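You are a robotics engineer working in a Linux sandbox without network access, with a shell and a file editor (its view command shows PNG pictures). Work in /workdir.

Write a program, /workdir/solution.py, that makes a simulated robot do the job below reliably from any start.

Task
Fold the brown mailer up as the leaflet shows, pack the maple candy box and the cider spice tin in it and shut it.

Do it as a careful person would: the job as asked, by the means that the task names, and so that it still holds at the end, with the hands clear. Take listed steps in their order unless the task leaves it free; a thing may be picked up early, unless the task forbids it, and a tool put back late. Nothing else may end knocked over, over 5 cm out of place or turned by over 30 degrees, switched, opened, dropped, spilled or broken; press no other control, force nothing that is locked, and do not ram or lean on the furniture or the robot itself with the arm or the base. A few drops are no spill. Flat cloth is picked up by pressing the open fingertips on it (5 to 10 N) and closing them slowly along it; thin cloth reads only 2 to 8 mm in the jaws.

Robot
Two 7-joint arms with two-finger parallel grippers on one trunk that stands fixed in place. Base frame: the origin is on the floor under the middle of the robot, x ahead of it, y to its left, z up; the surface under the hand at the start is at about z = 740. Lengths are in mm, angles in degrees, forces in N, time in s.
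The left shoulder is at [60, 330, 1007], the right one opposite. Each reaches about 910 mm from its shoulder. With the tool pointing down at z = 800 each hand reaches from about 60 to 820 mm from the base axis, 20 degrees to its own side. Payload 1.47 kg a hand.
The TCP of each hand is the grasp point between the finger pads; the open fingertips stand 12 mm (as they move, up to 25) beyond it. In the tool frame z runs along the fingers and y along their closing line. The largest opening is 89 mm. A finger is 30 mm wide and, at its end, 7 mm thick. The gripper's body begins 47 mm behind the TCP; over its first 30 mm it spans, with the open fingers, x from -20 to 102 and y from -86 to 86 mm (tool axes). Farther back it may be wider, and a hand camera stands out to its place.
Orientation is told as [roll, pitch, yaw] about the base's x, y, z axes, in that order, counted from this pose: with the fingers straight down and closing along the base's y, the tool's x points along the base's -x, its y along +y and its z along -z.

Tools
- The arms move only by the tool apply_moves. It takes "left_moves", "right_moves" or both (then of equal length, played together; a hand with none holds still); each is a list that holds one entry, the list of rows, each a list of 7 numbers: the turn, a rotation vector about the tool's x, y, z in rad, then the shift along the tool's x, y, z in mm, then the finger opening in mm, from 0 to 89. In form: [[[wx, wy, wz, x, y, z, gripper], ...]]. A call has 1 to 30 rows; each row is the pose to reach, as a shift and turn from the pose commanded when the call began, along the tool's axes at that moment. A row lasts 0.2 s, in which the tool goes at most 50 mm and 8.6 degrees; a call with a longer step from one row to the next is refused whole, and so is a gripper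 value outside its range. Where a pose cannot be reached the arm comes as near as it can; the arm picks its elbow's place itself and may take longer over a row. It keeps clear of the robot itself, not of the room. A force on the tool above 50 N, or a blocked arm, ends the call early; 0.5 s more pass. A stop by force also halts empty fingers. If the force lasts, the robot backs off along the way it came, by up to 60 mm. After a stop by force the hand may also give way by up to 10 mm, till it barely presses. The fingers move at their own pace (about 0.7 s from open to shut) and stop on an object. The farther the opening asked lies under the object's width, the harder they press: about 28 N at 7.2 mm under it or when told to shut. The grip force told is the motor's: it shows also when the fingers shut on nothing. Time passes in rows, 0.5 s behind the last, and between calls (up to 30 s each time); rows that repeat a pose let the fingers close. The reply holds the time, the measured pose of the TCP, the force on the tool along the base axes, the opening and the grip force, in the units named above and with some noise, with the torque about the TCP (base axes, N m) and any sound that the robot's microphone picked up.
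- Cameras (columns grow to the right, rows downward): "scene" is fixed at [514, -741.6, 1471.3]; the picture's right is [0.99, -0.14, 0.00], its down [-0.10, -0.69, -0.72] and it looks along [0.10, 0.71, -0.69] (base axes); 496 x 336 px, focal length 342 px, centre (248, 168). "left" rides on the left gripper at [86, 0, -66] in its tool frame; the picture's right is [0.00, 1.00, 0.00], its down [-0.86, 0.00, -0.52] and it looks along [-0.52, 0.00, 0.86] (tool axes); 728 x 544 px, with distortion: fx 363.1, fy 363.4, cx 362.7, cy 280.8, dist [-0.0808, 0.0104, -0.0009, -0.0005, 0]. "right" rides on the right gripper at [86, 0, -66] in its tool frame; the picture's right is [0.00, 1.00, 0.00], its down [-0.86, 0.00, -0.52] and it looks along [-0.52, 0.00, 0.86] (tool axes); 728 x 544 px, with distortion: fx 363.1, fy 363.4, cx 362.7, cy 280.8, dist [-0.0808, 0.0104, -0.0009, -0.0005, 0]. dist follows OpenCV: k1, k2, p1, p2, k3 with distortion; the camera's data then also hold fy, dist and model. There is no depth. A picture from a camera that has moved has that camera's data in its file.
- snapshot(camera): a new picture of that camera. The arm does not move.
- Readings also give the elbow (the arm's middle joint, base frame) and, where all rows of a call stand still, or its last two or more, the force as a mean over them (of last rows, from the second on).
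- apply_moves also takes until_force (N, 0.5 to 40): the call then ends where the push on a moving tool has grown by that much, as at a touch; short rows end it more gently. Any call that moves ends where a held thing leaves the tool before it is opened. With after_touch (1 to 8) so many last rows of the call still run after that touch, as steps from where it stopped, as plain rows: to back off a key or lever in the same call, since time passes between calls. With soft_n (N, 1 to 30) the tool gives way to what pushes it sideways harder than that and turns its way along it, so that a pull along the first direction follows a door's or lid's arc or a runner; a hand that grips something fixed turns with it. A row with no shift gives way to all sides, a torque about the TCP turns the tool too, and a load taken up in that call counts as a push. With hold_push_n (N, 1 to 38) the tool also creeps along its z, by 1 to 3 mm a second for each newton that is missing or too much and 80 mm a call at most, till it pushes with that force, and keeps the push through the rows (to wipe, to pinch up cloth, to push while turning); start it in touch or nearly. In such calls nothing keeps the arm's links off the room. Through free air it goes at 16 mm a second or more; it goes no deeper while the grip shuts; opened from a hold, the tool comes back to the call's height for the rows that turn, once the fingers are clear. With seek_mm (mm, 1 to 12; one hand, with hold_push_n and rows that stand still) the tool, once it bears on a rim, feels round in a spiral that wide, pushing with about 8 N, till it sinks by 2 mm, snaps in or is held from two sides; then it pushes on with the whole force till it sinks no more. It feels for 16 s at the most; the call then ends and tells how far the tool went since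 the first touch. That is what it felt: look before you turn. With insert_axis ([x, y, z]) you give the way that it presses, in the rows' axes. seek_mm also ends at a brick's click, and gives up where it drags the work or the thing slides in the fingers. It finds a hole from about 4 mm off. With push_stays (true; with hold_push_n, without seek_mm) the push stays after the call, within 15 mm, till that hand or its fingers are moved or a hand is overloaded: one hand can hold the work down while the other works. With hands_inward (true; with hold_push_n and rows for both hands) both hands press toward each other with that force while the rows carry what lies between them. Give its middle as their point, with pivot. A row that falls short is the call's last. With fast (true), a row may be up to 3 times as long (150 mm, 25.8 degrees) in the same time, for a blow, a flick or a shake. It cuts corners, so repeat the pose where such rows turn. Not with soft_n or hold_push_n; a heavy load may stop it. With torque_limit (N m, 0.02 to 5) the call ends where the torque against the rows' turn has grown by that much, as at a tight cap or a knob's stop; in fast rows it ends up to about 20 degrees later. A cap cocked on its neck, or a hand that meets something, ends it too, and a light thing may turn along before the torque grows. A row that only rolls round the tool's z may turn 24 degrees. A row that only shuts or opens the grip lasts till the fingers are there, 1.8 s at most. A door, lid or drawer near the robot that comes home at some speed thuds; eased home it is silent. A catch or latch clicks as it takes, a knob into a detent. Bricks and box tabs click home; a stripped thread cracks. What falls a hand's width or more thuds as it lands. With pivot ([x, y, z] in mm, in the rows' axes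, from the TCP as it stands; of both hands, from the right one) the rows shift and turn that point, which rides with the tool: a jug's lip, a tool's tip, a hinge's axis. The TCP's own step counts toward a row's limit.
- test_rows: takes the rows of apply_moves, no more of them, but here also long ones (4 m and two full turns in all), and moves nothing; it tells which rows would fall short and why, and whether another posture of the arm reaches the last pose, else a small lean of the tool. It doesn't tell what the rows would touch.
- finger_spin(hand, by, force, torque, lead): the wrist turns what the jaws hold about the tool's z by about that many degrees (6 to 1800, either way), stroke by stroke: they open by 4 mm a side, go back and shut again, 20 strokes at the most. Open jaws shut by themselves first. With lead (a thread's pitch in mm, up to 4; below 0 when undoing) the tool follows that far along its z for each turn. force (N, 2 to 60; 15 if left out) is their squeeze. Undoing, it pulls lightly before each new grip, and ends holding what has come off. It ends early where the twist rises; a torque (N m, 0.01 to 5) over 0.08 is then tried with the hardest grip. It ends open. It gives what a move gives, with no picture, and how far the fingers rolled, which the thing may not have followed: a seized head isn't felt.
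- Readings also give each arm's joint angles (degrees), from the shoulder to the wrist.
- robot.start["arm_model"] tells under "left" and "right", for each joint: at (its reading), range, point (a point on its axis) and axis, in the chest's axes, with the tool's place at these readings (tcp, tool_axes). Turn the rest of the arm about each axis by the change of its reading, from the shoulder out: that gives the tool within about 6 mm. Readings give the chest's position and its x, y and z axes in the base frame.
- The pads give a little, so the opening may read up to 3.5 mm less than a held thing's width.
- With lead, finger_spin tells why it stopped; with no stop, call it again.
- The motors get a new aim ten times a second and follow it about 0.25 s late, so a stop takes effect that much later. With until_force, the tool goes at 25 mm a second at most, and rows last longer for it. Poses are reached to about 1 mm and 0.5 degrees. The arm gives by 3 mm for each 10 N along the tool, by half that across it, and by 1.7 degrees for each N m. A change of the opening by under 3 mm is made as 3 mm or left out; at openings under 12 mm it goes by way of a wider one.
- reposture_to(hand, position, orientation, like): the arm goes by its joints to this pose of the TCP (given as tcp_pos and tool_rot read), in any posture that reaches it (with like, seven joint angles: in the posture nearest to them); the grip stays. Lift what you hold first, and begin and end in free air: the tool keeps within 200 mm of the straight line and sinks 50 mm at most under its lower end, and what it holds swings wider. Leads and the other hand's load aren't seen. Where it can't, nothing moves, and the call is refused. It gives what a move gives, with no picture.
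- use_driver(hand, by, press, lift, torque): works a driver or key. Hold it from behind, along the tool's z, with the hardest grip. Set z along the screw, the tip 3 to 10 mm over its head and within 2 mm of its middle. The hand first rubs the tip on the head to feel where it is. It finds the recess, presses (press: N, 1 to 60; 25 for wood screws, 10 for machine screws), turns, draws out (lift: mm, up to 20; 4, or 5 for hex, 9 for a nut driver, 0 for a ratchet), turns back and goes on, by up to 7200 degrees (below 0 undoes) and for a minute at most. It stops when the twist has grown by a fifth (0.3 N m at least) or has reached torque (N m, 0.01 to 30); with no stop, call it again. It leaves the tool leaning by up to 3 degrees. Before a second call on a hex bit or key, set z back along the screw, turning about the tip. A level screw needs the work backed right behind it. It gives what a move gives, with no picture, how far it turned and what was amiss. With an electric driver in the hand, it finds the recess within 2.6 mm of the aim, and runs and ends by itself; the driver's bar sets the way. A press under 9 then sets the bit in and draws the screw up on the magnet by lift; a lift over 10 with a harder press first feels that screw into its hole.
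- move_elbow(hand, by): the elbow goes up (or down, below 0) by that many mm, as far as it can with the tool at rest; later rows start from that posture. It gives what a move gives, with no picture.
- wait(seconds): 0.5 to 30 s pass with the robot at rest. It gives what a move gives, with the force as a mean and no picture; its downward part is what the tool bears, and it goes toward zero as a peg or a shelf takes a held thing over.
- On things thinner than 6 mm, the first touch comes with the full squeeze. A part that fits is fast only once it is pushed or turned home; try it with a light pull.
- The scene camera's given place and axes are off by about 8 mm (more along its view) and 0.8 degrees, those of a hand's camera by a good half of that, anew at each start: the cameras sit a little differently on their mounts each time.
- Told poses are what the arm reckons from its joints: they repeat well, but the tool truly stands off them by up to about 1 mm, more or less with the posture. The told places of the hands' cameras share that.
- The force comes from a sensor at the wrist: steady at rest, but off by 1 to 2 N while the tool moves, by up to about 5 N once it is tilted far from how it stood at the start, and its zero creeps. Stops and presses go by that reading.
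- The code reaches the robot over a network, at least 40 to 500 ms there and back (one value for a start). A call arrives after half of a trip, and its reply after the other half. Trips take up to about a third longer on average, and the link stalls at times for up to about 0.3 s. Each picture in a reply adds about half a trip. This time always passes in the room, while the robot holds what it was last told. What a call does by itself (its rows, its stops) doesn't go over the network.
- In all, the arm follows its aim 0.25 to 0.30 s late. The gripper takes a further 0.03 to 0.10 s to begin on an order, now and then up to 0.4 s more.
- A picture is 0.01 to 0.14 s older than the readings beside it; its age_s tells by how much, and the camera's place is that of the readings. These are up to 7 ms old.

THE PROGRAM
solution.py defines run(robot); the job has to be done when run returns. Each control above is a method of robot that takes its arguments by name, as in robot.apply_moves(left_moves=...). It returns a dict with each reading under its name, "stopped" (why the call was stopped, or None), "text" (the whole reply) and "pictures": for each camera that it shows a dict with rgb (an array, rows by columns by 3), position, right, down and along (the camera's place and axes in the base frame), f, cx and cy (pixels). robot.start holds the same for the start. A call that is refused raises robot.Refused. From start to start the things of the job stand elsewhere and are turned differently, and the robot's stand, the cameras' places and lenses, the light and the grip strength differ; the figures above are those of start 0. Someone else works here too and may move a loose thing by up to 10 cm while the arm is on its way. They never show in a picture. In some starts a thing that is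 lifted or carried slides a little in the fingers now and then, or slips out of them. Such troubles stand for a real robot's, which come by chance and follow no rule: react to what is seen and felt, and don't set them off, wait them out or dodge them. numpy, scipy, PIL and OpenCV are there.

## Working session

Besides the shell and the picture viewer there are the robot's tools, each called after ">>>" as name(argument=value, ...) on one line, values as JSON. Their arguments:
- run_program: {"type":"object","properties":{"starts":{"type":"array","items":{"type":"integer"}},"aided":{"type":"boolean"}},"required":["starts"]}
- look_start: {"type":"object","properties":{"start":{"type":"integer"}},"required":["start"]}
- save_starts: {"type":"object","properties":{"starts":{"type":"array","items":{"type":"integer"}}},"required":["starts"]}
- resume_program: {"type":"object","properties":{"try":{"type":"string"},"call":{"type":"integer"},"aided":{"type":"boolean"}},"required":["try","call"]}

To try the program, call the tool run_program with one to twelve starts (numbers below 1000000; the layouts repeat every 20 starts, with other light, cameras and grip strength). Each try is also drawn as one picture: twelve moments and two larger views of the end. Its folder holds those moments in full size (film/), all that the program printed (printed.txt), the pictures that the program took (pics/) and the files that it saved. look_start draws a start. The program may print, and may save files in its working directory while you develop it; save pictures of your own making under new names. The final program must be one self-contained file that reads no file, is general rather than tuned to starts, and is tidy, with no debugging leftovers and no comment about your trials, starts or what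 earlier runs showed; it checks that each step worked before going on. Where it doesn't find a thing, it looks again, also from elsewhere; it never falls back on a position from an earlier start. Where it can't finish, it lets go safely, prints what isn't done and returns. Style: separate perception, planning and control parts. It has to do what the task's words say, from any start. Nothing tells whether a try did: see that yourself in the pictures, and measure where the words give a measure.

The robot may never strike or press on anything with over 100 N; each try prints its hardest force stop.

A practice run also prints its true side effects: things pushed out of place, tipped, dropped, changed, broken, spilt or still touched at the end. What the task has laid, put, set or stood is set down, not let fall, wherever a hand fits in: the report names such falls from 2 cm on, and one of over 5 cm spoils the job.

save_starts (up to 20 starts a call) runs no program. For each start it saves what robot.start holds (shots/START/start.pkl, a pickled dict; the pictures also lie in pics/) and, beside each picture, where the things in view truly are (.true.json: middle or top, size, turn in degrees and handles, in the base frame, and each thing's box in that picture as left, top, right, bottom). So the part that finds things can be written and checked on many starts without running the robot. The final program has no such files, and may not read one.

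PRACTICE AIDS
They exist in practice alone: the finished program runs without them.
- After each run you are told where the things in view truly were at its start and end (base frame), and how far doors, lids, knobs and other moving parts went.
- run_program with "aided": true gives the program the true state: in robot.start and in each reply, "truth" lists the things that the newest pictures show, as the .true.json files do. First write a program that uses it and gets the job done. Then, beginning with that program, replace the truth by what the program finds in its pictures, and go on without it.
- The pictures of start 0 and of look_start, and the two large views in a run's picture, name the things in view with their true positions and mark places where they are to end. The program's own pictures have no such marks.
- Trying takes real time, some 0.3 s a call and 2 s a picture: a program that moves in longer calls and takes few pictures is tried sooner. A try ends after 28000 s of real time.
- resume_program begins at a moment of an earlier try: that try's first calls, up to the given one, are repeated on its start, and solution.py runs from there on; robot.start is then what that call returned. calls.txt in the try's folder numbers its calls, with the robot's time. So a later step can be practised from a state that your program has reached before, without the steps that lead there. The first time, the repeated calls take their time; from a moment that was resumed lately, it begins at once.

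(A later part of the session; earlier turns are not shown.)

```bash
cd /workdir; cat src/d_control.py
```

```text
# ======================================================================================================================
# Control
# ======================================================================================================================

class ArmModel:
    """An arm's kinematics, to choose its posture."""

    def __init__(self, start, hand):
        model = start["arm_model"][hand]
        chest, axes = vec(*start["chest position"]), np.array(start["chest axes"], float)
        self.zero, self.range = vec(*model["at"]), np.array(model["range"], float)
        self.points = np.array(model["point"]) @ axes + chest
        self.axes = np.array(model["axis"]) @ axes
        self.axes /= np.linalg.norm(self.axes, axis=1)[:, None]
        self.tcp = vec(*model["tcp"]) @ axes + chest
        self.tool = Rotation.from_matrix((np.array(model["tool_axes"]) @ axes).T).as_matrix()

    def forward(self, joints):
        rotation, shift, points, axes = np.eye(3), np.zeros(3), [], []
        for point, axis, angle in zip(self.points, self.axes, joints - self.zero):
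            points.append(rotation @ point + shift)
            axes.append(rotation @ axis)
            joint = turn(axis, angle)
            rotation, shift = rotation @ joint, shift + rotation @ (point - joint @ point)
        return rotation @ self.tcp + shift, rotation @ self.tool, np.array(points), np.array(axes)

    def solve(self, waypoint, seed):
        """Joint angles near the seed that reach the waypoint, or None."""
        joints = seed
        for k in range(60):
            position, rotation, points, axes = self.forward(joints)
            error = np.r_[(waypoint.position - position) / 300, rotation @ turn_between(rotation, waypoint.rotation)]
            jacobian = np.vstack([np.cross(axes, position - points).T / 300, axes.T])
            inverse = jacobian.T @ np.linalg.inv(jacobian @ jacobian.T + 1e-3 * np.eye(6))
            step = inverse @ error
            if k < 45:
                step += 0.3 * (np.eye(7) - inverse @ jacobian) @ np.radians(seed - joints)
            step *= min(1.0, 0.3 / (np.abs(step).max() + 1e-9))
            joints = np.clip(joints + np.degrees(step), self.range[:, 0] + 3, self.range[:, 1] - 3)
        return joints if np.linalg.norm(error) < 0.005 else None

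    def posture(self, waypoint):
        """The posture at a waypoint with the elbow up, the wrist bent down and the joints off their limits."""
        def strain(joints):
            margin = np.minimum(joints - self.range[:, 0], self.range[:, 1] - joints).min()
            return (300 * (joints[5] < 5) + np.abs(joints[[2, 4, 6]]) @ (1, 0.3, 0.2) + 2 * max(0, 25 - margin))

        reach = waypoint.position - self.points[0]
        heading = math.degrees(math.atan2(reach[1], reach[0])) * self.axes[0][2]
        wrists = ((0, 70, -120), (0, 70, 0), (0, 70, 120), (80, 80, -90), (-80, 80, 90), (80, 80, 90),
                  (-80, 80, -90), (50, 60, -130), (-50, 60, -130))
        found = [self.solve(waypoint, vec(heading, 10, 0, 110, *wrist)) for wrist in wrists]
        return min((joints for joints in found if joints is not None), key=strain, default=None)


class Arms:
    """Moves both hands through waypoints and keeps track of what they were told and what they feel."""

    def __init__(self, robot):
        self.robot, self.reading = robot, robot.start
        self.models = {hand: ArmModel(robot.start, hand) for hand in HANDS}
        self.aim = {hand: Waypoint(*self.pose(hand), min(89.0, max(0.0, self.width(hand)))) for hand in HANDS}
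        self.presses, self.loads = {}, {}
        self.clicks = 0

    def pose(self, hand):
        rotation = Rotation.from_euler("xyz", self.reading[f"{hand}_tool_rot"], degrees=True).as_matrix()
        return vec(*self.reading[f"{hand}_tcp_pos"]), rotation @ TOOL_DOWN

    def tips(self, hand):
        position, rotation = self.pose(hand)
        return position + finger_reach(self.width(hand)) * rotation[:, 2]

    def width(self, hand):
        return float(self.reading[f"{hand}_gripper_width"])

    def force(self, hand):
        return vec(*self.reading[f"{hand}_force"])

    def call(self, control, **arguments):
        try:
            self.reading = getattr(self.robot, control)(**arguments)
        except self.robot.Refused as refusal:
            raise Trouble(f"{control} was refused: {refusal}") from refusal
        heard = [line for line in self.reading["text"].split("\n") if "heard" in line]
        self.clicks += sum(line.count("click") for line in heard)
        return self.reading["stopped"]

    def resync(self, hand):
        self.aim[hand] = Waypoint(*self.pose(hand), self.aim[hand].gap)

    def steps(self, hand, waypoints):
        """The waypoints cut into steps of one row each."""
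        last, steps = self.aim[hand], []
        for waypoint in waypoints:
            goal = Waypoint(*(old if new is None else new for new, old in zip(waypoint, last)))
            shift, twist = goal.position - last.position, turn_between(last.rotation, goal.rotation)
            count = max(1, math.ceil(max(np.linalg.norm(shift) / goal.speed,
                                         math.degrees(np.linalg.norm(twist)) / 7.5) - 1e-6))
            steps += [Waypoint(last.position + share * shift,
                               last.rotation @ Rotation.from_rotvec(share * twist).as_matrix(),
                               last.gap + share * (goal.gap - last.gap)) for share in np.arange(1, count + 1) / count]
            last = goal
        return steps

    def rows(self, hand, steps):
        position, rotation = self.aim[hand][:2]
        return [[*turn_between(rotation, step.rotation).tolist(), *((step.position - position) @ rotation).tolist(),
                 float(step.gap)] for step in steps]

    def move(self, hand, *waypoints, **options):
        return self.move_hands({hand: waypoints}, **options)

    def move_hands(self, paths, **options):
        """Play waypoints for one or both hands. True if the move ended at a touch that was asked for."""
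        steps = {hand: self.steps(hand, waypoints) for hand, waypoints in paths.items()}
        length = max(map(len, steps.values()))
        steps = {hand: path + path[-1:] * (length - len(path)) for hand, path in steps.items()}
        done = false_alarms = 0
        while done < length:
            batch = {hand: path[done:done + 30] for hand, path in steps.items()}
            stopped = self.call("apply_moves", **{f"{hand}_moves": [self.rows(hand, path)]
                                                  for hand, path in batch.items()}, **options)
            self.check_loads()
            if not stopped:
                done += 30
                for hand, path in batch.items():
                    self.aim[hand] = path[-1]
                    self.check_arrival(hand, pushing="hold_push_n" in options)
                continue
            row = re.search(r"in row (\d+)", self.reading["text"])
            row = int(row.group(1)) - 1 if row else 0
            for hand, path in batch.items():
                self.aim[hand] = Waypoint(*self.pose(hand), path[min(row, len(path) - 1)].gap)
            touched = "until_force" in options and "as was asked" in stopped
            if not touched and ("left the tool" not in stopped or false_alarms >= 3):
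                raise Trouble(f"a move was stopped: {stopped}")
            for hand in set(self.presses) - set(paths):
                self.resync(hand)
                self.press(hand, self.presses[hand][1])
            if touched:
                return True
            done, false_alarms = done + row, false_alarms + 1
        return False

    def check_loads(self):
        """Fingers that carry a load keep the opening at which they took it."""
        for hand, width in list(self.loads.items()):
            if self.width(hand) < width - 2.5:
                del self.loads[hand]
                self.resync(hand)
                raise Trouble(f"the load slipped out of the {hand} hand")

    def check_arrival(self, hand, pushing):
        position, rotation = self.pose(hand)
        miss = np.linalg.norm(position - self.aim[hand].position) - 0.6 * np.linalg.norm(self.force(hand))
        twist = math.degrees(np.linalg.norm(turn_between(rotation, self.aim[hand].rotation)))
        if pushing or miss > 3 or twist > 3:
            self.resync(hand)
        if not pushing and (miss > 10 or twist > 8):
            raise Trouble(f"the {hand} hand fell short of its aim")

    def swing(self, hand, waypoint):
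        """Go to a waypoint in free air by the joints, into a posture from which the next moves are easy."""
        aim = self.aim[hand]
        if (np.linalg.norm(waypoint.position - aim.position) < 50
                and np.linalg.norm(turn_between(aim.rotation, waypoint.rotation)) < 0.2):
            self.move(hand, waypoint)
            return
        posture = self.models[hand].posture(waypoint)
        if posture is None:
            raise Trouble(f"a pose is out of the {hand} arm's reach")
        orientation = Rotation.from_matrix(waypoint.rotation @ TOOL_DOWN).as_euler("xyz", degrees=True)
        stopped = self.call("reposture_to", hand=hand, position=waypoint.position.tolist(),
                            orientation=orientation.tolist(), like=posture.tolist())
        self.resync(hand)
        if stopped:
            raise Trouble(f"a swing was stopped: {stopped}")
        if abs(waypoint.gap - aim.gap) > 1:
            self.move(hand, fingers(waypoint.gap))

    def press(self, hand, force):
        """Press down from touch and keep pressing. Aiming toward the shoulder offsets the arm's outward give."""
        inward = (self.models[hand].points[0] - self.aim[hand].position) * (1, 1, 0)
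        way = 0.6 * inward / np.linalg.norm(inward) - Z
        way /= np.linalg.norm(way)
        self.presses[hand] = (way, force)
        self.move(hand, *[STAY] * 4, hold_push_n=float(-force * way[2]), push_stays=True,
                  insert_axis=(way @ self.aim[hand].rotation).tolist())
        if self.force(hand)[2] < force / 2:
            raise Trouble(f"the {hand} hand found nothing to press on")

    def let_up(self, hand):
        if hand in self.presses:
            way, _ = self.presses.pop(hand)
            eased = self.aim[hand].position - 9 * way
            steps = self.steps(hand, [Waypoint(eased, speed=4), Waypoint(eased + 14 * Z, speed=7)])
            self.call("apply_moves", **{f"{hand}_moves": [self.rows(hand, steps)]})
            self.resync(hand)

    def rise(self, hand, height, speed=40.0):
        """Lift the fingertips to at least that height."""
        lift = height - self.tips(hand)[2]
        if lift > 1:
            self.move(hand, shifted(self.aim[hand], lift * Z, speed))

    def wait(self, seconds):
        self.call("wait", seconds=seconds)

    def picture(self, hand):
        return self.robot.snapshot(camera=hand)["pictures"][hand]
```

```bash
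cd /workdir; cat src/e_job.py
```

```text
# ======================================================================================================================
# The job
# ======================================================================================================================

TRIES = 3
HOLD_FORCE = 25.0
SAFE_HEIGHT = 130.0


class Job:
    """The steps. Each one can begin with the hands clear, checks its own result and raises Trouble if that is amiss."""

    def __init__(self, robot):
        self.arms = Arms(robot)
        self.seen = Tracker(self.arms.picture)
        self.holder = self.goal = None
        self.loose, self.taken = set(), set()

    @property
    def frame(self):
        return self.seen.frame

    def steps(self):
        return [("find the mailer, the candy box and the tin", self.survey),
                ("slide the blank to the table's edge", self.slide_blank),
                ("fold up the back wall", self.fold_back_wall),
                ("fold up the front wall", self.fold_front_wall),
                ("fold in the left ears", lambda: self.fold_ears("left")),
                ("fold in the right ears", lambda: self.fold_ears("right")),
                ("lock the right wall", self.lock_right_wall),
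                ("lock the left wall", self.lock_left_wall),
                ("draw the box onto the table", self.draw_box_in),
                ("bend the lid's left wing", lambda: self.bend_wing("left")),
                ("bend the lid's right wing", lambda: self.bend_wing("right")),
                ("bend the tuck flap", self.bend_flap),
                (f"pack the {CANDY.name}", lambda: self.pack(CANDY, CARD)),
                (f"pack the {TIN.name}", lambda: self.pack(TIN, CARD + CANDY.height)),
                ("shut the lid", self.shut_lid)]

    def attempt(self, what, step):
        for again in range(TRIES):
            try:
                if again:
                    self.recover()
                step()
                return True
            except Trouble as trouble:
                print(f"Trying to {what}: {trouble}.")
        return False

    def recover(self):
        self.let_go()
        if self.goal:
            self.clear_view()
            self.look(play=10.0)

    def let_go(self):
        """Set down what is carried, free both hands and lift them, each as far as it can go."""
        arms = self.arms
        for hand in sorted(HANDS, key=lambda hand: hand in arms.presses):
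            try:
                arms.let_up(hand)
                if arms.loads.pop(hand, None):
                    height = arms.tips(hand)[2] - self.seen.table_z - GRIP_HEIGHT
                    arms.move(hand, shifted(arms.aim[hand], -height * Z, 5), until_force=6)
                if arms.aim[hand].gap < arms.width(hand) - 1.2:
                    arms.move(hand, fingers(min(WIDE_OPEN, arms.width(hand) + 12)), STAY)
                arms.rise(hand, self.seen.table_z + SAFE_HEIGHT, 15)
            except Trouble as trouble:
                print(f"Freeing the {hand} hand: {trouble}.")
        self.holder = None

    # ---- Shared moves and checks -----------------------------------------------------------------------------------

    def stand_back(self, hand, outward=False):
        """Take a hand up and aside, to where its camera sees the mailer."""
        if hand == self.holder:
            self.holder = None
        self.arms.let_up(hand)
        self.arms.rise(hand, self.seen.table_z + SAFE_HEIGHT)
        self.arms.swing(hand, look_pose(self.frame, hand, outward))

    def clear_view(self):
        for hand in sorted(HANDS, key=lambda hand: hand == self.holder):
            self.stand_back(hand)

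    def look(self, play=3.0):
        """Measure the mailer and its loose panels, if need be from elsewhere."""
        if self.seen.follow(self.seen.views(), dict.fromkeys(self.loose, play)):
            return
        for outward in (True, False):
            for hand in HANDS:
                if hand != self.holder:
                    self.stand_back(hand, outward)
            if self.seen.search(self.seen.views(), dict.fromkeys(self.loose, 8.0)):
                return
        raise Trouble("the mailer is not to be seen")

    def begin_fold(self, angles):
        self.seen.anticipate(angles)
        self.loose.update(angles)

    def check_fold(self, least, *names):
        """Check that the panels which were just folded, or the named ones, stand at this angle or more."""
        names = names or list(self.seen.outcomes[0])
        self.look(5.0)
        for name in names:
            if self.seen.angles[name] < least:
                raise Trouble(f"the {name} stands at only {self.seen.angles[name]:.0f} degrees")

    def pin(self, hand, above, on, force):
        """Press on the mailer to hold it, and measure it once it is held."""
        self.arms.move(hand, *above)
        if self.arms.move(hand, shifted(on, 7 * Z), until_force=6):
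            raise Trouble(f"the {hand} hand met something on its way down")
        self.arms.move(hand, on._replace(speed=3))
        self.arms.press(hand, force)
        self.holder, last = hand, self.frame
        self.look()
        if not self.frame.near(last, 10, 5):
            raise Trouble("the mailer has moved")

    def hold_floor(self, hand, u, v):
        if hand != self.holder:
            self.clear_view()
            *above, on = [tips_at(self.frame, (u, v, w), HOLDING) for w in (SAFE_HEIGHT, 70, 2)]
            self.pin(hand, above, on, HOLD_FORCE)

    def crease(self, hand, fold, seconds, back):
        self.arms.move(hand, *fold)
        self.arms.wait(seconds)
        self.arms.move(hand, *back)

    # ---- Finding and placing the blank -----------------------------------------------------------------------------

    def survey(self):
        table = Frame(0, 0, self.seen.table_z, 0)
        for x, y, height in ((500, 170, 240), (450, 200, 330), (580, 260, 260)):
            for hand, s in SIDE.items():
                self.arms.swing(hand, tips_at(table, (x, s * y, height), upright(s * 10)))
            views = self.seen.views()
            if self.seen.find_blank(views):
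                break
        else:
            raise Trouble("the blank or the table's edge is not to be seen")
        corners = cage_corners(self.frame, self.seen.edge.moved(OVERHANG, 0))
        for hand in HANDS:
            self.arms.swing(hand, cage_pose(self.frame, corners[hand], 12, 190))
        views += self.seen.views()
        if not self.seen.calibrate(views):
            raise Trouble("the views of the blank do not agree")
        for item in (CANDY, TIN):
            if not self.seen.find_item(item, views):
                self.search_item(item)
        self.goal, in_the_way = work_place(self.frame, self.seen.edge, self.seen.places)
        for item in in_the_way:
            self.set_aside(item)

    def slide_blank(self):
        flat = self.seen.angles.get("back", 0) < 10
        for _ in range(6):
            if not flat:
                self.goal = self.seen.edge.moved(OVERHANG, self.seen.edge.to_local(self.frame.origin)[1])
            miss = self.goal.to_local(self.frame.origin)
            if abs(miss[0]) < 4 and abs(miss[1]) < 15 and abs(self.frame.yaw - self.goal.yaw) < 1.5:
                return
            corners = cage_corners(self.frame, self.goal, flat)
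            heights = self.land_beside(corners)
            if heights:
                frames = slide_frames(self.frame, self.goal)
                self.arms.move_hands({
                    hand: [cage_pose(frames[0], corner, 12, heights[hand])]
                    + [cage_pose(frame, corner, 0, heights[hand], 20) for frame in frames]
                    + [cage_pose(self.goal, corner, 6, w) for w in (heights[hand], 150)]
                    for hand, corner in corners.items()})
                self.seen.frame = self.goal
            for hand in HANDS:
                self.arms.rise(hand, self.seen.table_z + 148)
            self.look()
        raise Trouble("the blank does not come to lie at the edge")

    def keep_at_edge(self, right_play=25.0):
        """Slide the partly folded blank back if it has strayed from the table's edge."""
        left, right = (self.seen.inset(SIDE[hand] * 215) - OVERHANG for hand in HANDS)
        if not (-25 < left < 25 and -25 < right < right_play):
            self.clear_view()
            self.slide_blank()
            self.clear_view()

    def land_beside(self, corners):
        """Set the fingertips on the table in the blank's corners. Their heights, or None if the blank has moved."""
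        start = self.frame
        for hand in HANDS:
            self.arms.swing(hand, cage_pose(start, corners[hand], 12, 150))
        self.arms.move_hands({hand: [cage_pose(start, corners[hand], 12, 12)] for hand in HANDS})
        if not (self.seen.follow(self.seen.views(), {}) and self.frame.near(start, 5, 2)):
            return None
        heights = {}
        for hand in HANDS:
            if self.arms.move(hand, cage_pose(start, corners[hand], 12, -6, 5), until_force=4):
                heights[hand] = self.arms.tips(hand)[2] - 1.5 - self.seen.table_z
        if not heights or max(heights.values()) - min(heights.values()) > 2.2:
            return None
        return {hand: heights.get(hand, min(heights.values()) + 0.7) for hand in HANDS}

    # ---- Walls -----------------------------------------------------------------------------------------------------

    def fold_back_wall(self):
        """Pressing the overhanging front wall tips the blank's far end up, so that a finger gets under it."""
        self.slide_blank()
        frame, arms = self.frame, self.arms
        beside = back_pusher(frame, 15, 190, 90, 25, -170, 40)
        arms.swing("right", shifted(beside, vec(-60, -30, 150)))
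        arms.swing("left", leaning_press(frame, -100, 130))
        arms.move_hands({"left": [leaning_press(frame, -100, 8)], "right": [shifted(beside, 60 * Z), beside]})
        dip = (100 - self.seen.inset()) * sind(14) / cosd(14)
        arms.move("left", leaning_press(frame, -100, 3, 5), leaning_press(frame, -98, 3 - dip, 3))
        arms.move("right", back_pusher(frame, 15, 190, 90, 25, -66, 30))
        arms.move("left", *[leaning_press(frame, *pose) for pose in
                            ((-100, 5, 5), (-100, 30), (-16, 30), (-16, 6, 10), (-16, 2, 3))])
        arms.press("left", HOLD_FORCE)
        self.holder = "left"
        fold, back = back_wall_paths(frame)
        self.begin_fold({"back": 74.0})
        self.crease("right", fold, 10, back)
        self.stand_back("right")
        self.check_fold(62)

    def fold_front_wall(self):
        self.keep_at_edge()
        self.hold_floor("right", 20, -45)
        fold, back = front_wall_paths(self.frame)
        self.arms.swing("left", shifted(fold[0], vec(0, 60, 40)))
        self.begin_fold({"front": 78.0})
        self.crease("left", fold, 10, back)
        self.stand_back("left")
        self.check_fold(66)

    def fold_ears(self, hand):
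        self.keep_at_edge()
        self.hold_floor(OTHER[hand], *((20, -45) if hand == "left" else (2, 48)))
        if hand == "right" and self.seen.angles["back"] < 68:
            self.straighten_walls(front=False)
        walls = [wall for wall in ("back", "front") if self.seen.angles.get(f"{hand} {wall} ear", 0) < 82]
        self.begin_fold({f"{hand} {wall} ear": 90.0 for wall in walls})
        for wall in walls:
            fold, back = ear_paths(self.frame, hand, wall, self.seen.angles[wall])
            if wall == walls[0]:
                self.arms.swing(hand, shifted(fold[0], vec(0, SIDE[hand] * 20, 120)))
            self.crease(hand, fold, 7, back)
        self.stand_back(hand)
        self.check_fold(82)

    def straighten_walls(self, front):
        path = straightening_path(self.frame, self.seen.angles, front)
        self.arms.swing("right", path[0])
        self.begin_fold({"back": 74.0, "front": 78.0} if front else {"back": 74.0})
        self.arms.move("right", *path)
        self.stand_back("right")
        self.check_fold(62)

    def lift_strip(self, hand):
        path = strip_lift_path(self.frame, hand, self.seen.edge)
        self.arms.swing(hand, path[0])
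        self.arms.move(hand, *path)

    def clamp_ears(self):
        """Hold the front and back wall upright: pull the left ears down onto the floor, then ease them a little."""
        self.arms.let_up("left")
        self.arms.move("left", *ear_grip_path(self.frame, min(self.seen.angles["front"], self.seen.angles["back"])))
        if not 1.5 < self.arms.width("left") < 12:
            raise Trouble("the left ears are not between the fingers")
        self.begin_fold({"front": 90.0, "back": 90.0})
        self.arms.move("left", ear_pull_pose(self.frame, -6), STAY)
        self.arms.move("left", ear_pull_pose(self.frame, self.arms.tips("left")[2] - self.seen.table_z + 2.5), STAY)
        self.check_fold(82)

    def lock_right_wall(self):
        flat = self.seen.angles.get("right outer", 0) < 20
        if flat:
            self.keep_at_edge(right_play=7.0)
        self.hold_floor("left", 2, 48)
        if flat:
            self.straighten_walls(front=True)
            self.begin_fold({"right outer": 44.0})
            self.lift_strip("right")
            self.arms.move("right", *strip_crease_path(self.frame, "right"))
            self.stand_back("right")
            self.check_fold(30)
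        self.clamp_ears()
        self.roll_strip("right")

    def lock_left_wall(self):
        self.clear_view()
        self.look(play=5.0)
        if self.seen.angles.get("left outer", 0) < 20 and not -20 < self.seen.inset(215) - OVERHANG < 4:
            self.move_box("right", self.seen.edge.moved(OVERHANG, self.seen.edge.to_local(self.frame.origin)[1], 1.5))
        self.hold_floor("right", 0, -48)
        self.roll_strip("left")

    def roll_strip(self, hand):
        """Roll a side strip over the ears and press its top till the tabs click into the floor's slots."""
        arms, clicks = self.arms, self.arms.clicks
        creases = [f"{hand} {name}" for name in ("outer", "top", "inner")]
        outer, top, inner = (self.seen.angles.get(name, 0.0) for name in creases)
        over, straddle, pinch = strip_roll_paths(self.frame, hand)
        if top + inner > 60:
            path = strip_regrip_path(self.frame, hand, outer) + straddle[3:]
        elif outer > 20:
            path = strip_return_path(self.frame, hand) + over + straddle
        else:
            path = strip_lift_path(self.frame, hand, self.seen.edge) + over + straddle
        self.seen.outcomes = [dict(zip(creases, angles)) for angles in ((50, 40, 70), (45, 20, 15), (outer, top, inner))]
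        arms.swing(hand, path[0])
        self.crease(hand, path, 6, pinch + [fingers(14), STAY, STAY, STAY, fingers(26), STAY])
        arms.resync(hand)
        arms.move(hand, wall_top_pose(self.frame, hand, 75, 26), fingers(0), STAY,
                  wall_top_pose(self.frame, hand, 62, speed=3))
        arms.press(hand, 22)
        arms.let_up(hand)
        if arms.clicks < clicks + 2:
            raise Trouble("the tabs did not click home")
        fixed = ["front", "back", f"{hand} front ear", f"{hand} back ear", *creases]
        self.seen.angles.update(dict.fromkeys(fixed, 90.0))
        self.seen.outcomes = [{}]
        self.loose -= set(fixed)
        self.let_go()

    # ---- Lid -------------------------------------------------------------------------------------------------------

    def move_box(self, hand, goal):
        """Slide the box by one of its locked side walls."""
        self.clear_view()
        self.look()
        self.arms.move(hand, wall_top_pose(self.frame, hand, 100, 30), wall_top_pose(self.frame, hand, 30, 30, 20),
                       fingers(0), STAY, STAY, STAY)
        if not 5 < self.arms.width(hand) < 15:
            raise Trouble(f"the {hand} wall is not between the fingers")
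        self.arms.move(hand, wall_top_pose(goal, hand, 30.5, speed=12), STAY, fingers(30), STAY,
                       wall_top_pose(goal, hand, 110, 30))
        self.seen.frame = goal
        self.clear_view()
        self.look()
        if not self.frame.near(goal, 12, 5):
            raise Trouble("the box did not follow the hand")

    def draw_box_in(self):
        self.move_box("left", self.seen.edge.moved(INSET, self.seen.edge.to_local(self.frame.origin)[1]))

    def bend_wing(self, hand):
        self.hold_floor(OTHER[hand], -20, -20 if hand == "left" else 35)
        fold, back = wing_paths(self.frame, hand)
        self.arms.swing(hand, fold[0])
        self.begin_fold({f"{hand} wing": 96.0})
        self.crease(hand, fold + [STAY] * 2, 8, back)
        self.stand_back(hand)
        self.check_fold(84)

    def bend_flap(self):
        self.hold_floor("left", -20, 35)
        take, fold, back = flap_paths(self.frame, self.seen.angles.get("lid", 0.0))
        self.arms.swing("right", take[0])
        self.arms.move("right", *take)
        if not 1.2 < self.arms.width("right") < 8:
            raise Trouble("the tuck flap is not between the fingers")
        self.begin_fold({"lid": -55.0, "flap": 64.0})
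        self.crease("right", fold, 6, back)
        self.arms.move("right", tips_at(self.frame, (60, -190, 230), upright(90)))
        self.stand_back("right")
        self.check_fold(45, "flap")

    def shut_lid(self):
        self.clear_view()
        self.look()
        self.arms.swing("left", shifted(rim_press(self.frame, 170), vec(15, 45, 0)))
        self.pin("left", [rim_press(self.frame, 100)], rim_press(self.frame, 61), 22)
        forward, tuck, home = closing_paths(self.frame, self.seen.angles["lid"])
        self.arms.swing("right", forward[0])
        self.loose = set()
        self.begin_fold({"lid": 90.0})
        self.seen.outcomes[0]["flap"] = 90.0
        for path in (forward, tuck, home):
            self.arms.move("right", *path)
        self.arms.wait(5)
        self.arms.move("right", shifted(self.arms.aim["right"], 40 * Z, 4))
        self.clear_view()
        self.check_fold(85, "lid")

    # ---- Items -----------------------------------------------------------------------------------------------------

    def search_item(self, item):
        """Look for an item from several places over the table."""
        for du, dv in ((110, 300), (200, 420), (40, 420), (230, 150)):
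            for hand, s in SIDE.items():
                self.arms.swing(hand, tips_at(self.seen.edge, (du, s * dv, 280), upright(s * 90)))
                if self.seen.find_item(item, self.seen.views([hand])):
                    return
        raise Trouble(f"the {item.name} is not to be seen")

    def pick(self, item):
        """Grip an item across its width. It is looked at on the way down, since it may be moved meanwhile."""
        for again in range(4):
            place = self.seen.places[item]
            hand = "left" if self.frame.to_local(place.origin)[1] > 0 else "right"
            self.arms.rise(hand, self.seen.table_z + SAFE_HEIGHT)
            self.arms.swing(hand, item_pose(place, item, hand, 150, WIDE_OPEN))
            if not self.seen.find_item(item, self.seen.views([hand])):
                self.search_item(item)
                continue
            for height in (70, 28):
                self.arms.move(hand, item_pose(self.seen.places[item], item, hand, height, WIDE_OPEN))
                in_sight = self.seen.find_item(item, self.seen.views([hand]))
            if (in_sight or again) and self.grip(hand, item):
                return hand
        raise Trouble(f"the {item.name} did not come between the fingers")

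    def grip(self, hand, item):
        arms, place = self.arms, self.seen.places[item]
        arms.move(hand, item_pose(place, item, hand, 28, WIDE_OPEN))
        if arms.move(hand, item_pose(place, item, hand, GRIP_HEIGHT, WIDE_OPEN, 8), until_force=8):
            return False
        arms.move(hand, fingers(item.width - SQUEEZE), STAY, STAY, STAY)
        if not -4.5 < arms.width(hand) - item.width < 3:
            arms.move(hand, fingers(WIDE_OPEN), STAY)
            return False
        arms.loads[hand] = arms.width(hand)
        return True

    def release(self, hand, item):
        del self.arms.loads[hand]
        self.arms.move(hand, fingers(item.width + 6), STAY, STAY)
        self.arms.rise(hand, self.seen.table_z + SAFE_HEIGHT, 20)

    def set_aside(self, item):
        hand = self.pick(item)
        place, gap = self.seen.places[item], item.width - SQUEEZE
        spot = parking_place(self.frame, self.goal, item, place)
        self.arms.move(hand, item_pose(place, item, hand, 18, gap, 8), item_pose(spot, item, hand, 18, gap, 20),
                       item_pose(spot, item, hand, GRIP_HEIGHT + 1, gap, 4))
        self.release(hand, item)
        self.seen.places[item] = spot

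    def is_packed(self, hand, item, level):
        """Look into the mailer from above."""
        self.arms.swing(hand, box_pose(self.frame, item, hand, (-8, SIDE[hand] * 25, 155), item.width + 6))
        return self.seen.shows_packed(item, level, *self.seen.views([hand]))

    def pack(self, item, level):
        """Lay an item in the box, on what lies that high in it."""
        self.clear_view()
        self.look()
        if item in self.taken:
            if self.is_packed("left", item, level):
                return
            self.clear_view()
        hand = self.pick(item)
        self.taken.add(item)
        *carry, lay = packing_path(self.frame, item, hand, self.seen.places[item], level)
        self.arms.move(hand, *carry)
        self.arms.move(hand, lay, until_force=6)
        self.release(hand, item)
        if not self.is_packed(hand, item, level):
            raise Trouble(f"the {item.name} is not to be seen in the mailer")


def run(robot):
    job = Job(robot)
    steps = job.steps()
    for number, (what, step) in enumerate(steps):
        if not job.attempt(what, step):
            job.let_go()
            print("Not done: " + "; ".join(what for what, _ in steps[number:]) + ".")
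            return
    print("The mailer is folded, packed and shut.")
```

```bash
cd /workdir; ls dev; cat dev/dry.py; cat dev/fake.py; cat dev/hooks.py; cat dev/build.py; cat dev/ed.py; cat dev/lg.sh
```

```text
P.py
__pycache__
all.py
all2.py
all3.py
all3b.py
build.py
dry.py
ed.py
fake.py
fits.py
hooks.py
hyp.py
kin.py
lg.sh
lib.py
lid.py
model.py
ovl.py
refit.py
sheet.py
sol.py
stages.py
vis.py
"""dry.py start [verbose]: run the job on a kinematic fake"""
import sys,subprocess
sys.path.insert(0,'/workdir/dev')
subprocess.run(['python3','/workdir/dev/build.py','sol'])
import sol as S, numpy as np, fake, json
from lib import rpy,ang
from scipy.spatial import cKDTree
EDGE={i:(390 if i in(2,3,7,8,11,12,13,19) else 440) for i in range(20)}
class Yes(float):
    def __lt__(s,o): return True
    def __gt__(s,o): return True
    def __sub__(s,o): return s
    def __bool__(s): return True
def mailer_dist(P,shape):
    best=(999,'')
    for k,(n,p) in enumerate(S.PANELS.items()):
        Q=(P-shape.shifts[k])@shape.rotations[k]; e=np.roll(p.outline,-1,0)-p.outline
        nn=np.stack([e[:,1],-e[:,0]],1); nn/=np.linalg.norm(nn,axis=1)[:,None]
        d=np.hypot(np.maximum(0,(Q[:,:2]@nn.T-(p.outline*nn).sum(1)).max(1)),Q[:,2]-1.5)-1.5
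        best=min(best,(d.min(),n))
    return best
class F2(fake.Fake):
    job=None; step=''
    def note(s,key,val,txt):
        k=(s.step,key)
        if k not in s.notes or val<s.notes[k][0]: s.notes[k]=(val,f'#{s.n} {txt}')
    def audit(s,hs,swing=False):
        C={h:s.cloud(h) for h in s.arm}
        for h in hs:
            a=s.arm[h]; q=s.q[h]; mg=np.minimum(q-a.lim[:,0],a.lim[:,1]-q); P,N=C[h]
            if mg.min()<8 and not swing: s.note('joint',mg.min(),f'{h} J{mg.argmin()+1}')
            k=(P[:,0]>s.edge)&np.array([not n.startswith(('pad','bar')) for n in N])
            if k.any() and P[k,2].min()<750: s.note('table',P[k,2].min()-740,f'{h} {N[k][P[k,2].argmin()]}')
            k=P[:,2]<760
            if k.any() and P[k,0].min()<200: s.note('plate',P[k,0].min()-170,f'{h} {N[k][P[k,0].argmin()]}')
            for it,pl in s.job.seen.places.items():
                if 'pack' in s.step or 'shut' in s.step or 'find' in s.step: continue
                d=np.linalg.norm(np.maximum(np.abs(pl.to_local(P)-(0,0,8))-(it.length/2,it.width/2,8),0),axis=1)
                if d.min()<10: s.note('item',d.min(),f'{h} {N[d.argmin()]} {it.name}')
            if s.job.frame is not None and (swing or s.free):
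                d,n=mailer_dist(P[::3],S.Shape(s.job.frame,s.job.seen.angles))
                if d<20: s.note('swing' if swing else 'free',d,f'{h} {n}')
        dd,j=cKDTree(C['left'][0]).query(C['right'][0],distance_upper_bound=40); k=dd.argmin()
        if dd[k]<18: s.note('hands',dd[k],('swing ' if swing else '')+C['left'][1][j[k]]+'/'+C['right'][1][k])
    def apply_moves(s,left_moves=None,right_moves=None,until_force=None,**kw):
        mv={h:m[0] for h,m in (('left',left_moves),('right',right_moves)) if m}; p0=dict(s.pose); s.n+=1; stopped=None
        for i in range(len(next(iter(mv.values())))):
            for h,m in mv.items():
                r=np.array(m[i]); p,R=p0[h]; p=p+R@r[3:6]; R=R@S.Rotation.from_rotvec(r[:3]).as_matrix()
                assert np.linalg.norm(p-s.pose[h][0])<=50.01 and ang(R,s.pose[h][1])<=8.6 and 0<=r[6]<=89,(s.n,i,r)
                if until_force and p[2]-24<741.5 and p[0]>s.edge-12 and 'slide' in s.step: p[2]=765.3; stopped='as was asked'
                s.pose[h]=(p,R); s.g[h]=r[6]; q,ep,er=s.arm[h].ik(p,R,s.q[h],margin=1); s.q[h]=q
                if ep+er>1: s.note('MISS',-(ep+er),h)
            s.audit(mv); s.t+=.2
            if stopped: break
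        s.t+=.75; r=s.reply(stopped); r['left_force']=r['right_force']=[0,0,25] if 'hold_push_n' in kw else [0,0,0]
        return r
    def reposture_to(s,hand,position,orientation,like=None):
        a=s.arm[hand]; p=np.array(position); R=rpy(*orientation); q0=s.q[hand]; q=a.ik(p,R,like,it=100)[0]; s.n+=1
        for f in np.linspace(0,1,12)[1:]:
            s.q[hand]=q0+f*(q-q0); s.pose[hand]=a.fk(s.q[hand])[:2]; s.audit([hand],True)
        s.pose[hand]=(p,R); s.t+=1+np.abs(q-q0).max()/60
        if s.verbose: print('   swing',s.n,hand,q.round().astype(int).tolist())
        return s.reply()
def dry(i,verbose=False):
    R=F2(i,EDGE[i],verbose); R.notes={}; R.free=False; T={t['name']:t for t in R.truth}
    fr=lambda t,dy=0:S.Frame(*t['centre'][:2],740,t['yaw']+dy)
    class Tr(S.Tracker):
        def views(s,hands=S.HANDS): R.n+=len(hands); R.pics=getattr(R,'pics',0)+len(hands); return [0]*len(hands)
        def find_blank(s,v): s.frame=fr(T['brown mailer'],90); s.frame=S.Frame(*s.frame.origin,S.wrap(s.frame.yaw)); s.edge=S.Frame(EDGE[i],0,740,0); return True
        def calibrate(s,v): return True
        def find_item(s,it,v): s.places.setdefault(it,fr(T[it.name])); return True
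        def follow(s,*a,**k): s.angles={**s.angles,**s.outcomes[0]}; s.outcomes=[{}]; return True
        def shows_packed(s,*a): return True
    class Ar(S.Arms):
        def width(s,h): return Yes(super().width(h))
        def press(s,h,f): super().press(h,f); s.clicks+=2
        def check_loads(s): pass
    class J(S.Job):
        def set_aside(s,it): print('   ASIDE',it.name); super().set_aside(it)
    J.__init__
    S_T,S_A=S.Tracker,S.Arms; S.Tracker,S.Arms=Tr,Ar; job=J(R); S.Tracker,S.Arms=S_T,S_A; R.job=job
    for what,step in job.steps():
        R.step=what
        try: step()
        except S.Trouble as t: print(' TROUBLE',what,t); break
        if verbose: print(what,R.n,round(R.t))
    print(f'start {i} goal {job.goal.origin[:2].round()} t={R.t:.0f} calls={R.n} pics={R.pics}')
    for (st,k),(v,t) in R.notes.items(): print(f'   {st[:26]}: {k} {v:.0f} {t}')
if __name__=='__main__':
    for i in sys.argv[1].split(','): dry(int(i),len(sys.argv)>2)
"""dry-run robot: IK along the rows, joint ranges, hand-hand / table clearance"""
import sys,pickle,json,importlib.util
sys.path.insert(0,'/workdir/dev')
from lib import *
from kin import Arm
import model,cv2
from scipy.spatial import cKDTree
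def boxpts(x,y,z,s=9):
    g=np.meshgrid(*[np.linspace(a,b,max(2,int((b-a)/s)+1)) for a,b in (x,y,z)],indexing='ij')
    P=np.stack([a.ravel() for a in g],1); lo=P.min(0); hi=P.max(0)
    return P[((P==lo)|(P==hi)).any(1)]
_c={}
def hand_pts(g):
    g=int(round(g/4)*4)
    if g in _c: return _c[g]
    L=reach_of(g); parts={}
    for s in (-1,1):
        m=V(1,s,1)
        parts['pad%d'%s]=boxpts((-15,15),(g/2,g/2+7),(L-41,L),5)*m
        parts['bar%d'%s]=boxpts((-9,9),(g/2+7,g/2+12),(L-41,L-6),5)*m
        parts['knuckle%d'%s]=np.vstack([boxpts((-16,16),(g/2+4,g/2+18),(L-52,L-41)),boxpts((-12,12),(g/2+10,g/2+26),(L-60,L-48)),boxpts((-12,12),(g/2+18,g/2+34),(L-68,L-55)),boxpts((-8,8),(g/2+20,g/2+40),(L-90,L-66))])*m
    parts['body']=np.vstack([boxpts((-21,21),(-40,40),(-80,-48)),boxpts((-30,30),(-42,42),(-150,-80))]); parts['box']=boxpts((-57,-30),(-20,20),(-130,-88))
    parts['cam']=boxpts((68,104),(-16,16),(-92,-56)); parts['stalk']=np.linspace((86,0,-80),(35,0,-150),10)
    a=np.linspace(0,2*np.pi,24); parts['wrist']=np.array([(42*np.cos(t),42*np.sin(t),z) for t in a for z in range(-290,-149,14)])
    N=np.concatenate([[k]*len(v) for k,v in parts.items()]); _c[g]=(np.vstack(list(parts.values())),N); return _c[g]
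class Fake:
    class Refused(Exception): pass
    def __init__(s,i,edge=440,verbose=True):
        d=pickle.load(open(f'/workdir/shots/{i}/start.pkl','rb')); s.edge=edge; s.verbose=verbose
        T={}
        for c in ['scene','left','right']:
            for t in json.load(open(f'/workdir/shots/{i}/pics/000_{c}.true.json'))['things']: T[t['name']]=t
        s.truth=list(T.values()); d['truth']=s.truth; s.start=d; s.t=0; s.n=0; s.fake=True
        s.arm={h:Arm(d,h) for h in ('left','right')}; s.q={h:s.arm[h].q0.copy() for h in s.arm}
        s.pose={h:s.arm[h].fk(s.q[h])[:2] for h in s.arm}; s.g={h:89 for h in s.arm}; s.tag=''; s.floor=743
    def reply(s,stopped=None):
        r={'t':s.t,'stopped':stopped,'text':'t: 0','pictures':{},'truth':s.truth}
        for h in s.arm:
            p,R=s.pose[h]; r.update({h+'_tcp_pos':np.round(p,1).tolist(),h+'_tool_rot':np.round(to_rpy(R),2).tolist(),h+'_force':[0,0,0],h+'_ft_torque':[0,0,0],h+'_gripper_width':s.g[h],h+'_grip_force':0,h+'_joint angles':np.round(s.q[h]).tolist()})
        return r
    def cloud(s,h):
        P,N=hand_pts(s.g[h]); p,R=s.pose[h]; return p+P@R.T,N
    def apply_moves(s,left_moves=None,right_moves=None,until_force=None,**kw):
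        mv={h:m[0] for h,m in (('left',left_moves),('right',right_moves)) if m}; p0=dict(s.pose); s.n+=1
        n=len(next(iter(mv.values()))); stopped=None; worst={h:(999,0,0,(999,'')) for h in mv}; gap=(999,'')
        assert n<=30
        for i in range(n):
            for h,m in mv.items():
                r=np.array(m[i]); p,R=p0[h]; p=p+R@r[3:6]; R=R@Rot.from_rotvec(r[:3]).as_matrix()
                assert np.linalg.norm(p-s.pose[h][0])<=50.01 and (ang(R,s.pose[h][1])<=8.6 or (ang(R,s.pose[h][1])<24 and R[:,2]@s.pose[h][1][:,2]>0.99999)),(s.n,i)
                s.pose[h]=(p,R); s.g[h]=r[6]; a=s.arm[h]
                q,ep,er=a.ik(p,R,s.q[h],margin=1); s.q[h]=q
                mg=np.minimum(q-a.lim[:,0],a.lim[:,1]-q); P,N=s.cloud(h)
                k=(P[:,0]>s.edge); low=(P[k,2].min()-740,N[k][P[k,2].argmin()]) if k.any() else (999,'')
                w=worst[h]; worst[h]=((mg.min(),mg.argmin()+1) if mg.min()<w[0] else w[:2])+(max(w[2],ep+er),min(w[3],low))
                if until_force and P[:,2].min()<=s.floor and i>0: stopped='touch'
            (P,N),(Q,M)=s.cloud('left'),s.cloud('right'); dd,j=cKDTree(P).query(Q,distance_upper_bound=120); k=dd.argmin()
            if dd[k]<gap[0]: gap=(dd[k],N[j[k]]+'/'+M[k])
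            s.t+=0.2
            if stopped: break
        s.t+=0.75
        if s.verbose: print(f'    #{s.n} t={s.t:.0f} n={n}',*[f"{h[0]}: J{w[1]}m{w[0]:.0f}{' MISS%.0f'%w[2] if w[2]>1 else ''} low{w[3][0]:.0f}{w[3][1]} q{s.q[h].round().astype(int).tolist()}".replace(', ',',') for h,w in worst.items()],f'gap{gap[0]:.0f}{gap[1]}' if gap[0]<70 else '')
        return s.reply(stopped)
    def check(s,F,ang,tag='',lim=6,pic=False):
        o=[];C=[]
        for h in s.arm:
            P,N=s.cloud(h); P=(P-F.C)@F.R; C.append(P)
            for k,(d,i) in model.dist(P,ang).items():
                if d<lim: o.append(f'{h[0]}.{N[i]}/{k}:{d:.0f}')
        print('      chk',tag,*o)
        if pic:
            s.ims=getattr(s,'ims',[])+[model.draw(ang,C)]; cv2.imwrite('/workdir/pics/a.png',np.vstack(s.ims))
    def reposture_to(s,hand,position,orientation,like=None):
        a=s.arm[hand]; p=V(*position); R=rpy(*orientation); q0=s.q[hand]
        q,ep,er=a.ik(p,R,like if like is not None else q0,it=100); s.q[hand]=q; s.pose[hand]=(p,R); s.n+=1; s.t+=3
        if s.verbose: print(f'    #{s.n} repost {hand} {q.round().astype(int).tolist()} err {ep:.0f}')
        return s.reply()
    def wait(s,seconds): s.t+=seconds+.2; return s.reply()
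    def snapshot(s,camera): return {'pictures':{camera:s.start['pictures'][camera]},'text':''}
if __name__=='__main__':
    sp=importlib.util.spec_from_file_location('sol',sys.argv[3] if len(sys.argv)>3 else '/workdir/solution.py'); m=importlib.util.module_from_spec(sp); sp.loader.exec_module(m)
    m.run(Fake(int(sys.argv[1]),float(sys.argv[2]) if len(sys.argv)>2 else 440))
import pickle as _pk, time as _time, copy as _copy
np.set_printoptions(precision=1,suppress=True,linewidth=200)
_D=dict(n=0,truth={},fresh={},log=[],t=0)
def _ab(n): return {'front':'FW','back':'BW','lid':'LID','flap':'TF'}.get(n) or ''.join(w[0] for w in n.split()).upper()
_TN={'front wall':'front','back wall':'back','lid':'lid','tuck flap':'flap'}
for _h in HANDS: _TN.update({f'{_h} front ear':f'{_h} front ear',f'{_h} back ear':f'{_h} back ear',f'{_h} outer wall':f'{_h} outer',f'{_h} wall top':f'{_h} top',f'{_h} inner wall':f'{_h} inner',f'{_h} lid wing':f'{_h} wing'})
def _true_angles(T): return {k:T['brown mailer '+n]['now'] for n,k in _TN.items() if 'brown mailer '+n in T}
def _true_frame(T):
    if 'brown mailer' not in T: return None
    m=T['brown mailer']; yaw=wrap(m['yaw']+90); A=[(0,0)]; B=[m['centre'][:2]]
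    for n,uv in {'front wall':(-54,0),'back wall':(54,0),'left outer wall':(0,98),'right outer wall':(0,-98)}.items():
        if 'brown mailer '+n in T: A.append(uv); B.append(T['brown mailer '+n]['pivot'][:2])
    A=np.array(A,float);B=np.array(B,float)
    if len(A)>=4:
        a=A-A.mean(0); c=B-B.mean(0); yaw=float(np.clip(math.degrees(math.atan2((a[:,0]*c[:,1]-a[:,1]*c[:,0]).sum(),(a*c).sum())),yaw-.5,yaw+.5))
    return Frame(*(B.mean(0)-turn(Z,yaw)[:2,:2]@A.mean(0)),740,yaw)
def _fv(F): return vec(*F.origin[:2],F.yaw)
def _take(r):
    if r.get('truth'):
        _D['fresh']={t['name']:t for t in r['truth']}
        for n in ('brown mailer',CANDY.name,TIN.name):
            if n in _D['fresh'] and n in _D['truth']:
                d=vec(*_D['fresh'][n]['centre'])-_D['truth'][n]['centre']
                if np.linalg.norm(d)>(7 if n[0]=='b' else 2.5):
                    o=f"  {_D['n']} MOVED {n[:5]} {d} to {_D['fresh'][n]['centre']}"; _D['log'].append(o)
                    if not _D['job'].arms.loads and _D.get('k') not in(1,8) and not (n[0]!='b' and _D.get('k',0)>11): print(o)
        _D['truth'].update(_D['fresh'])
class _Rob:
    def __init__(s,r): s._r=r; s.start=r.start; s.Refused=r.Refused; _take(r.start)
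    def __getattr__(s,k):
        f=getattr(s._r,k)
        def g(**a):
            _D['n']+=1; r=f(**a); _take(r); _D['t']=r.get('t',_D['t'])
            if k=='snapshot': _D.setdefault('acc',{}).update(_D['fresh']); return r
            J=_D['job']; o=''
            for h in HANDS:
                if J.frame is not None and (h+'_moves' in a or a.get('hand')==h or k=='wait'):
                    R=Rotation.from_euler('xyz',r[h+'_tool_rot'],degrees=True).as_matrix()@TOOL_DOWN
                    o+=f" {h[0]}{J.frame.to_local(vec(*r[h+'_tcp_pos'])+finger_reach(r[h+'_gripper_width'])*R[:,2])} F{vec(*r[h+'_force'])} w{r[h+'_gripper_width']}"
            ex=[l.split('; the commanded')[0] for l in r['text'].split('\n') if l.startswith(('stopped','heard','row ')) or 'short' in l]
            ta=_true_angles(_D['fresh'])
            _D['log'].append(f"{_D['n']} {k[:5]}{o} {ex or ''} "+' '.join(f'{_ab(n)}{v:.0f}' for n,v in ta.items() if abs(v)>1))
            ex=[e for e in ex if 'as was asked' not in e and 'click' not in e]
            if ex: print('  NOTE',_D['n'],ex)
            return r
        return g
_follow=Tracker.follow
def _follow2(s,views,play,least_quality=0.62):
    g=(_fv(s.frame),{**s.angles,**s.outcomes[0]}); outs=s.outcomes; _fm=globals()['fit_mailer']; got=[]; slack=(8.,8.,3.)
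    def fm(*a): got.append(_fm(*a)); return got[-1]
    globals()['fit_mailer']=fm
    try: ok=_follow(s,views,play,least_quality)
    finally: globals()['fit_mailer']=_fm
    fit=max(got,key=lambda f:f.evidence+20*(f is got[0])); play={**play,**dict.fromkeys(outs[0],12.)}
    T=_D.pop('acc',{}); TF=_true_frame(T); ta=_true_angles(T); F=fit.shape.frame
    _D.setdefault('fits',[]).append(dict(n=_D['n'],pos=[(v.camera,list(v.picture['position'])) for v in views],mounts=s.mounts,guess=g,play=play,slack=slack,edge=_fv(s.edge),true=None if TF is None else _fv(TF),ta=ta,fit=(_fv(F),dict(fit.shape.angles))))
    o=f"  {_D['n']} fit q{fit.quality:.2f} ev{fit.evidence:.0f}{'' if fit is got[0] else ' ALT'} {_fv(F)}"; bad=not ok or fit is not got[0]
    if TF: e=_fv(F)-_fv(TF); o+=f' e{e}'; bad|=np.abs(e[:2]).max()>4 or abs(e[2])>2
    for n in play:
        a=fit.shape.angles[n]
        if n in ta:
            if abs(a-ta[n])>3 or play[n]>6: o+=f" {_ab(n)}{a:.0f}/{ta[n]:.0f}"
            bad|=abs(a-ta[n])>(8 if 'ear' in n or 'wing' in n or n in('lid','flap') else 5)
        elif play[n]>6: o+=f" {_ab(n)}{a:.0f}"
    if DEV.get('crutch') and TF and bad:
        s.frame=TF; s.angles={**s.angles,**outs[0],**ta}; s.outcomes=[{}]; o+=' CRUTCH'; ok=True
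    _D['log'].append(o)
    if not DEV.get('quiet') or bad or fit.quality<.6: print(o)
    return ok
Tracker.follow=_follow2
_cal=Tracker.calibrate
def _cal2(s,views):
    ok=_cal(s,views); TF=_true_frame(_D['truth'])
    print('  cal',ok,_fv(s.frame),'' if TF is None else _fv(s.frame)-_fv(TF),'edge',_fv(s.edge)); return ok
Tracker.calibrate=_cal2
_fi=Tracker.find_item
def _fi2(s,item,views):
    ok=_fi(s,item,views); t=_D['fresh'].get(item.name) or _D['truth'].get(item.name)
    e=_fv(s.places[item]) if ok else None
    if ok and t: e=e-vec(*t['centre'][:2],t['yaw']); e[2]=wrap(e[2],180)
    o=f"  {_D['n']} {item.name[:5]} {e}"; _D['log'].append(o)
    if not ok or not DEV.get('quiet'): print(o)
    return ok
Tracker.find_item=_fi2
_sp=Tracker.shows_packed
def _sp2(s,item,level,view):
    ok=_sp(s,item,level,view); t=_D['fresh'].get(item.name)
    o=f"  {_D['n']} packed {item.name[:5]} {ok} {s.frame.to_local(t['centre']) if t else ''}"; _D['log'].append(o); print(o)
    return ok
Tracker.shows_packed=_sp2
def _dump(job):
    c=lambda v:('F',*v.origin,v.yaw) if isinstance(v,Frame) else v
    S={k:c(v) for k,v in vars(job.seen).items() if k not in('camera','places')}; S['places']={i.name:c(p) for i,p in job.seen.places.items()}
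    return dict(seen=S,job={k:c(v) for k,v in vars(job).items() if k not in('arms','seen','taken')},aim={h:tuple(w) for h,w in job.arms.aim.items()},presses=job.arms.presses,n=_D['n'])
def _load(job,d):
    c=lambda v:Frame(*v[1:]) if isinstance(v,tuple) and len(v)==5 and isinstance(v[0],str) else v
    for k,v in d['seen'].items(): setattr(job.seen,k,c(v))
    job.seen.places={i:c(d['seen']['places'][i.name]) for i in (CANDY,TIN) if i.name in d['seen']['places']}
    for k,v in d['job'].items(): setattr(job,k,c(v))
    job.arms.aim={h:Waypoint(*w) for h,w in d['aim'].items()}; job.arms.presses=d['presses']; _D['n']=d['n']
def run(robot):
    job=Job(_Rob(robot)); _D['job']=job; steps=job.steps(); first=0; states={}
    if 'state' in DEV:
        first=int(DEV['step']); _load(job,_pk.load(open(DEV['state'],'rb'))[first])
    if 'tries' in DEV: globals()['TRIES']=int(DEV['tries'])
    try:
        if 'pre' in DEV: exec(open(DEV['pre']).read(),globals(),dict(job=job))
        for k in range(first,int(DEV.get('last',len(steps)-1))+1):
            _D['k']=k; what,step=steps[k]; states[k]=_copy.deepcopy(_dump(job)); _D['log'].append(f'== {k} {what}')
            if not DEV.get('quiet'): print(f"{k} {what[:28]} @{_D['n']} t{_D['t']:.0f}")
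            if not job.attempt(what,step):
                print('FAILED at',k,what,_D['n']); job.let_go(); break
        else: states[k+1]=_copy.deepcopy(_dump(job)); print('END',_D['n'],_D['t'])
    finally:
        _pk.dump(states,open('states.pkl','wb')); _pk.dump(_D.get('fits'),open('fits.pkl','wb')); open('log.txt','w').write('\n'.join(_D['log']))
"""build.py final | dev [statefile] [stop_after_step] [crutch]"""
import sys,glob
src=''.join(open(f).read() for f in sorted(glob.glob('/workdir/src/[a-e]_*.py')))
open('/workdir/dev/sol.py','w').write(src)
if sys.argv[1]=='dev':
    kw=dict(a.split('=') for a in sys.argv[2:])
    src+='\n\nDEV=%r\n'%kw+open('/workdir/dev/hooks.py').read()
if sys.argv[1]!='sol': open('/workdir/solution.py','w').write(src)
G,B,P,C,J=['/workdir/src/'+f for f in ('a_geometry.py','b_perception.py','c_planning.py','d_control.py','e_job.py')]
def sub(f,a,b):
    s=open(f).read(); assert s.count(a)==1,(f,s.count(a),a); open(f,'w').write(s.replace(a,b))
def between(f,a,b,new):
    s=open(f).read(); i=s.index(a); j=s.index(b,i) if b else len(s); open(f,'w').write(s[:i]+new+s[j:])
#!/bin/bash
# lg.sh RUN from to : log lines by call number, short
awk -v a=$2 -v b=$3 '{n=$1+0} n>=a && n<=b && $2!="repos"' /workdir/runs/$1/log.txt | sed 's/ apply//; s/\[ */[/g; s/  */ /g; s/stopped in row//; s/(the readings are from after the stop)//; s/the force on the tool passed its limit at//' | cut -c1-${4:-150}
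```

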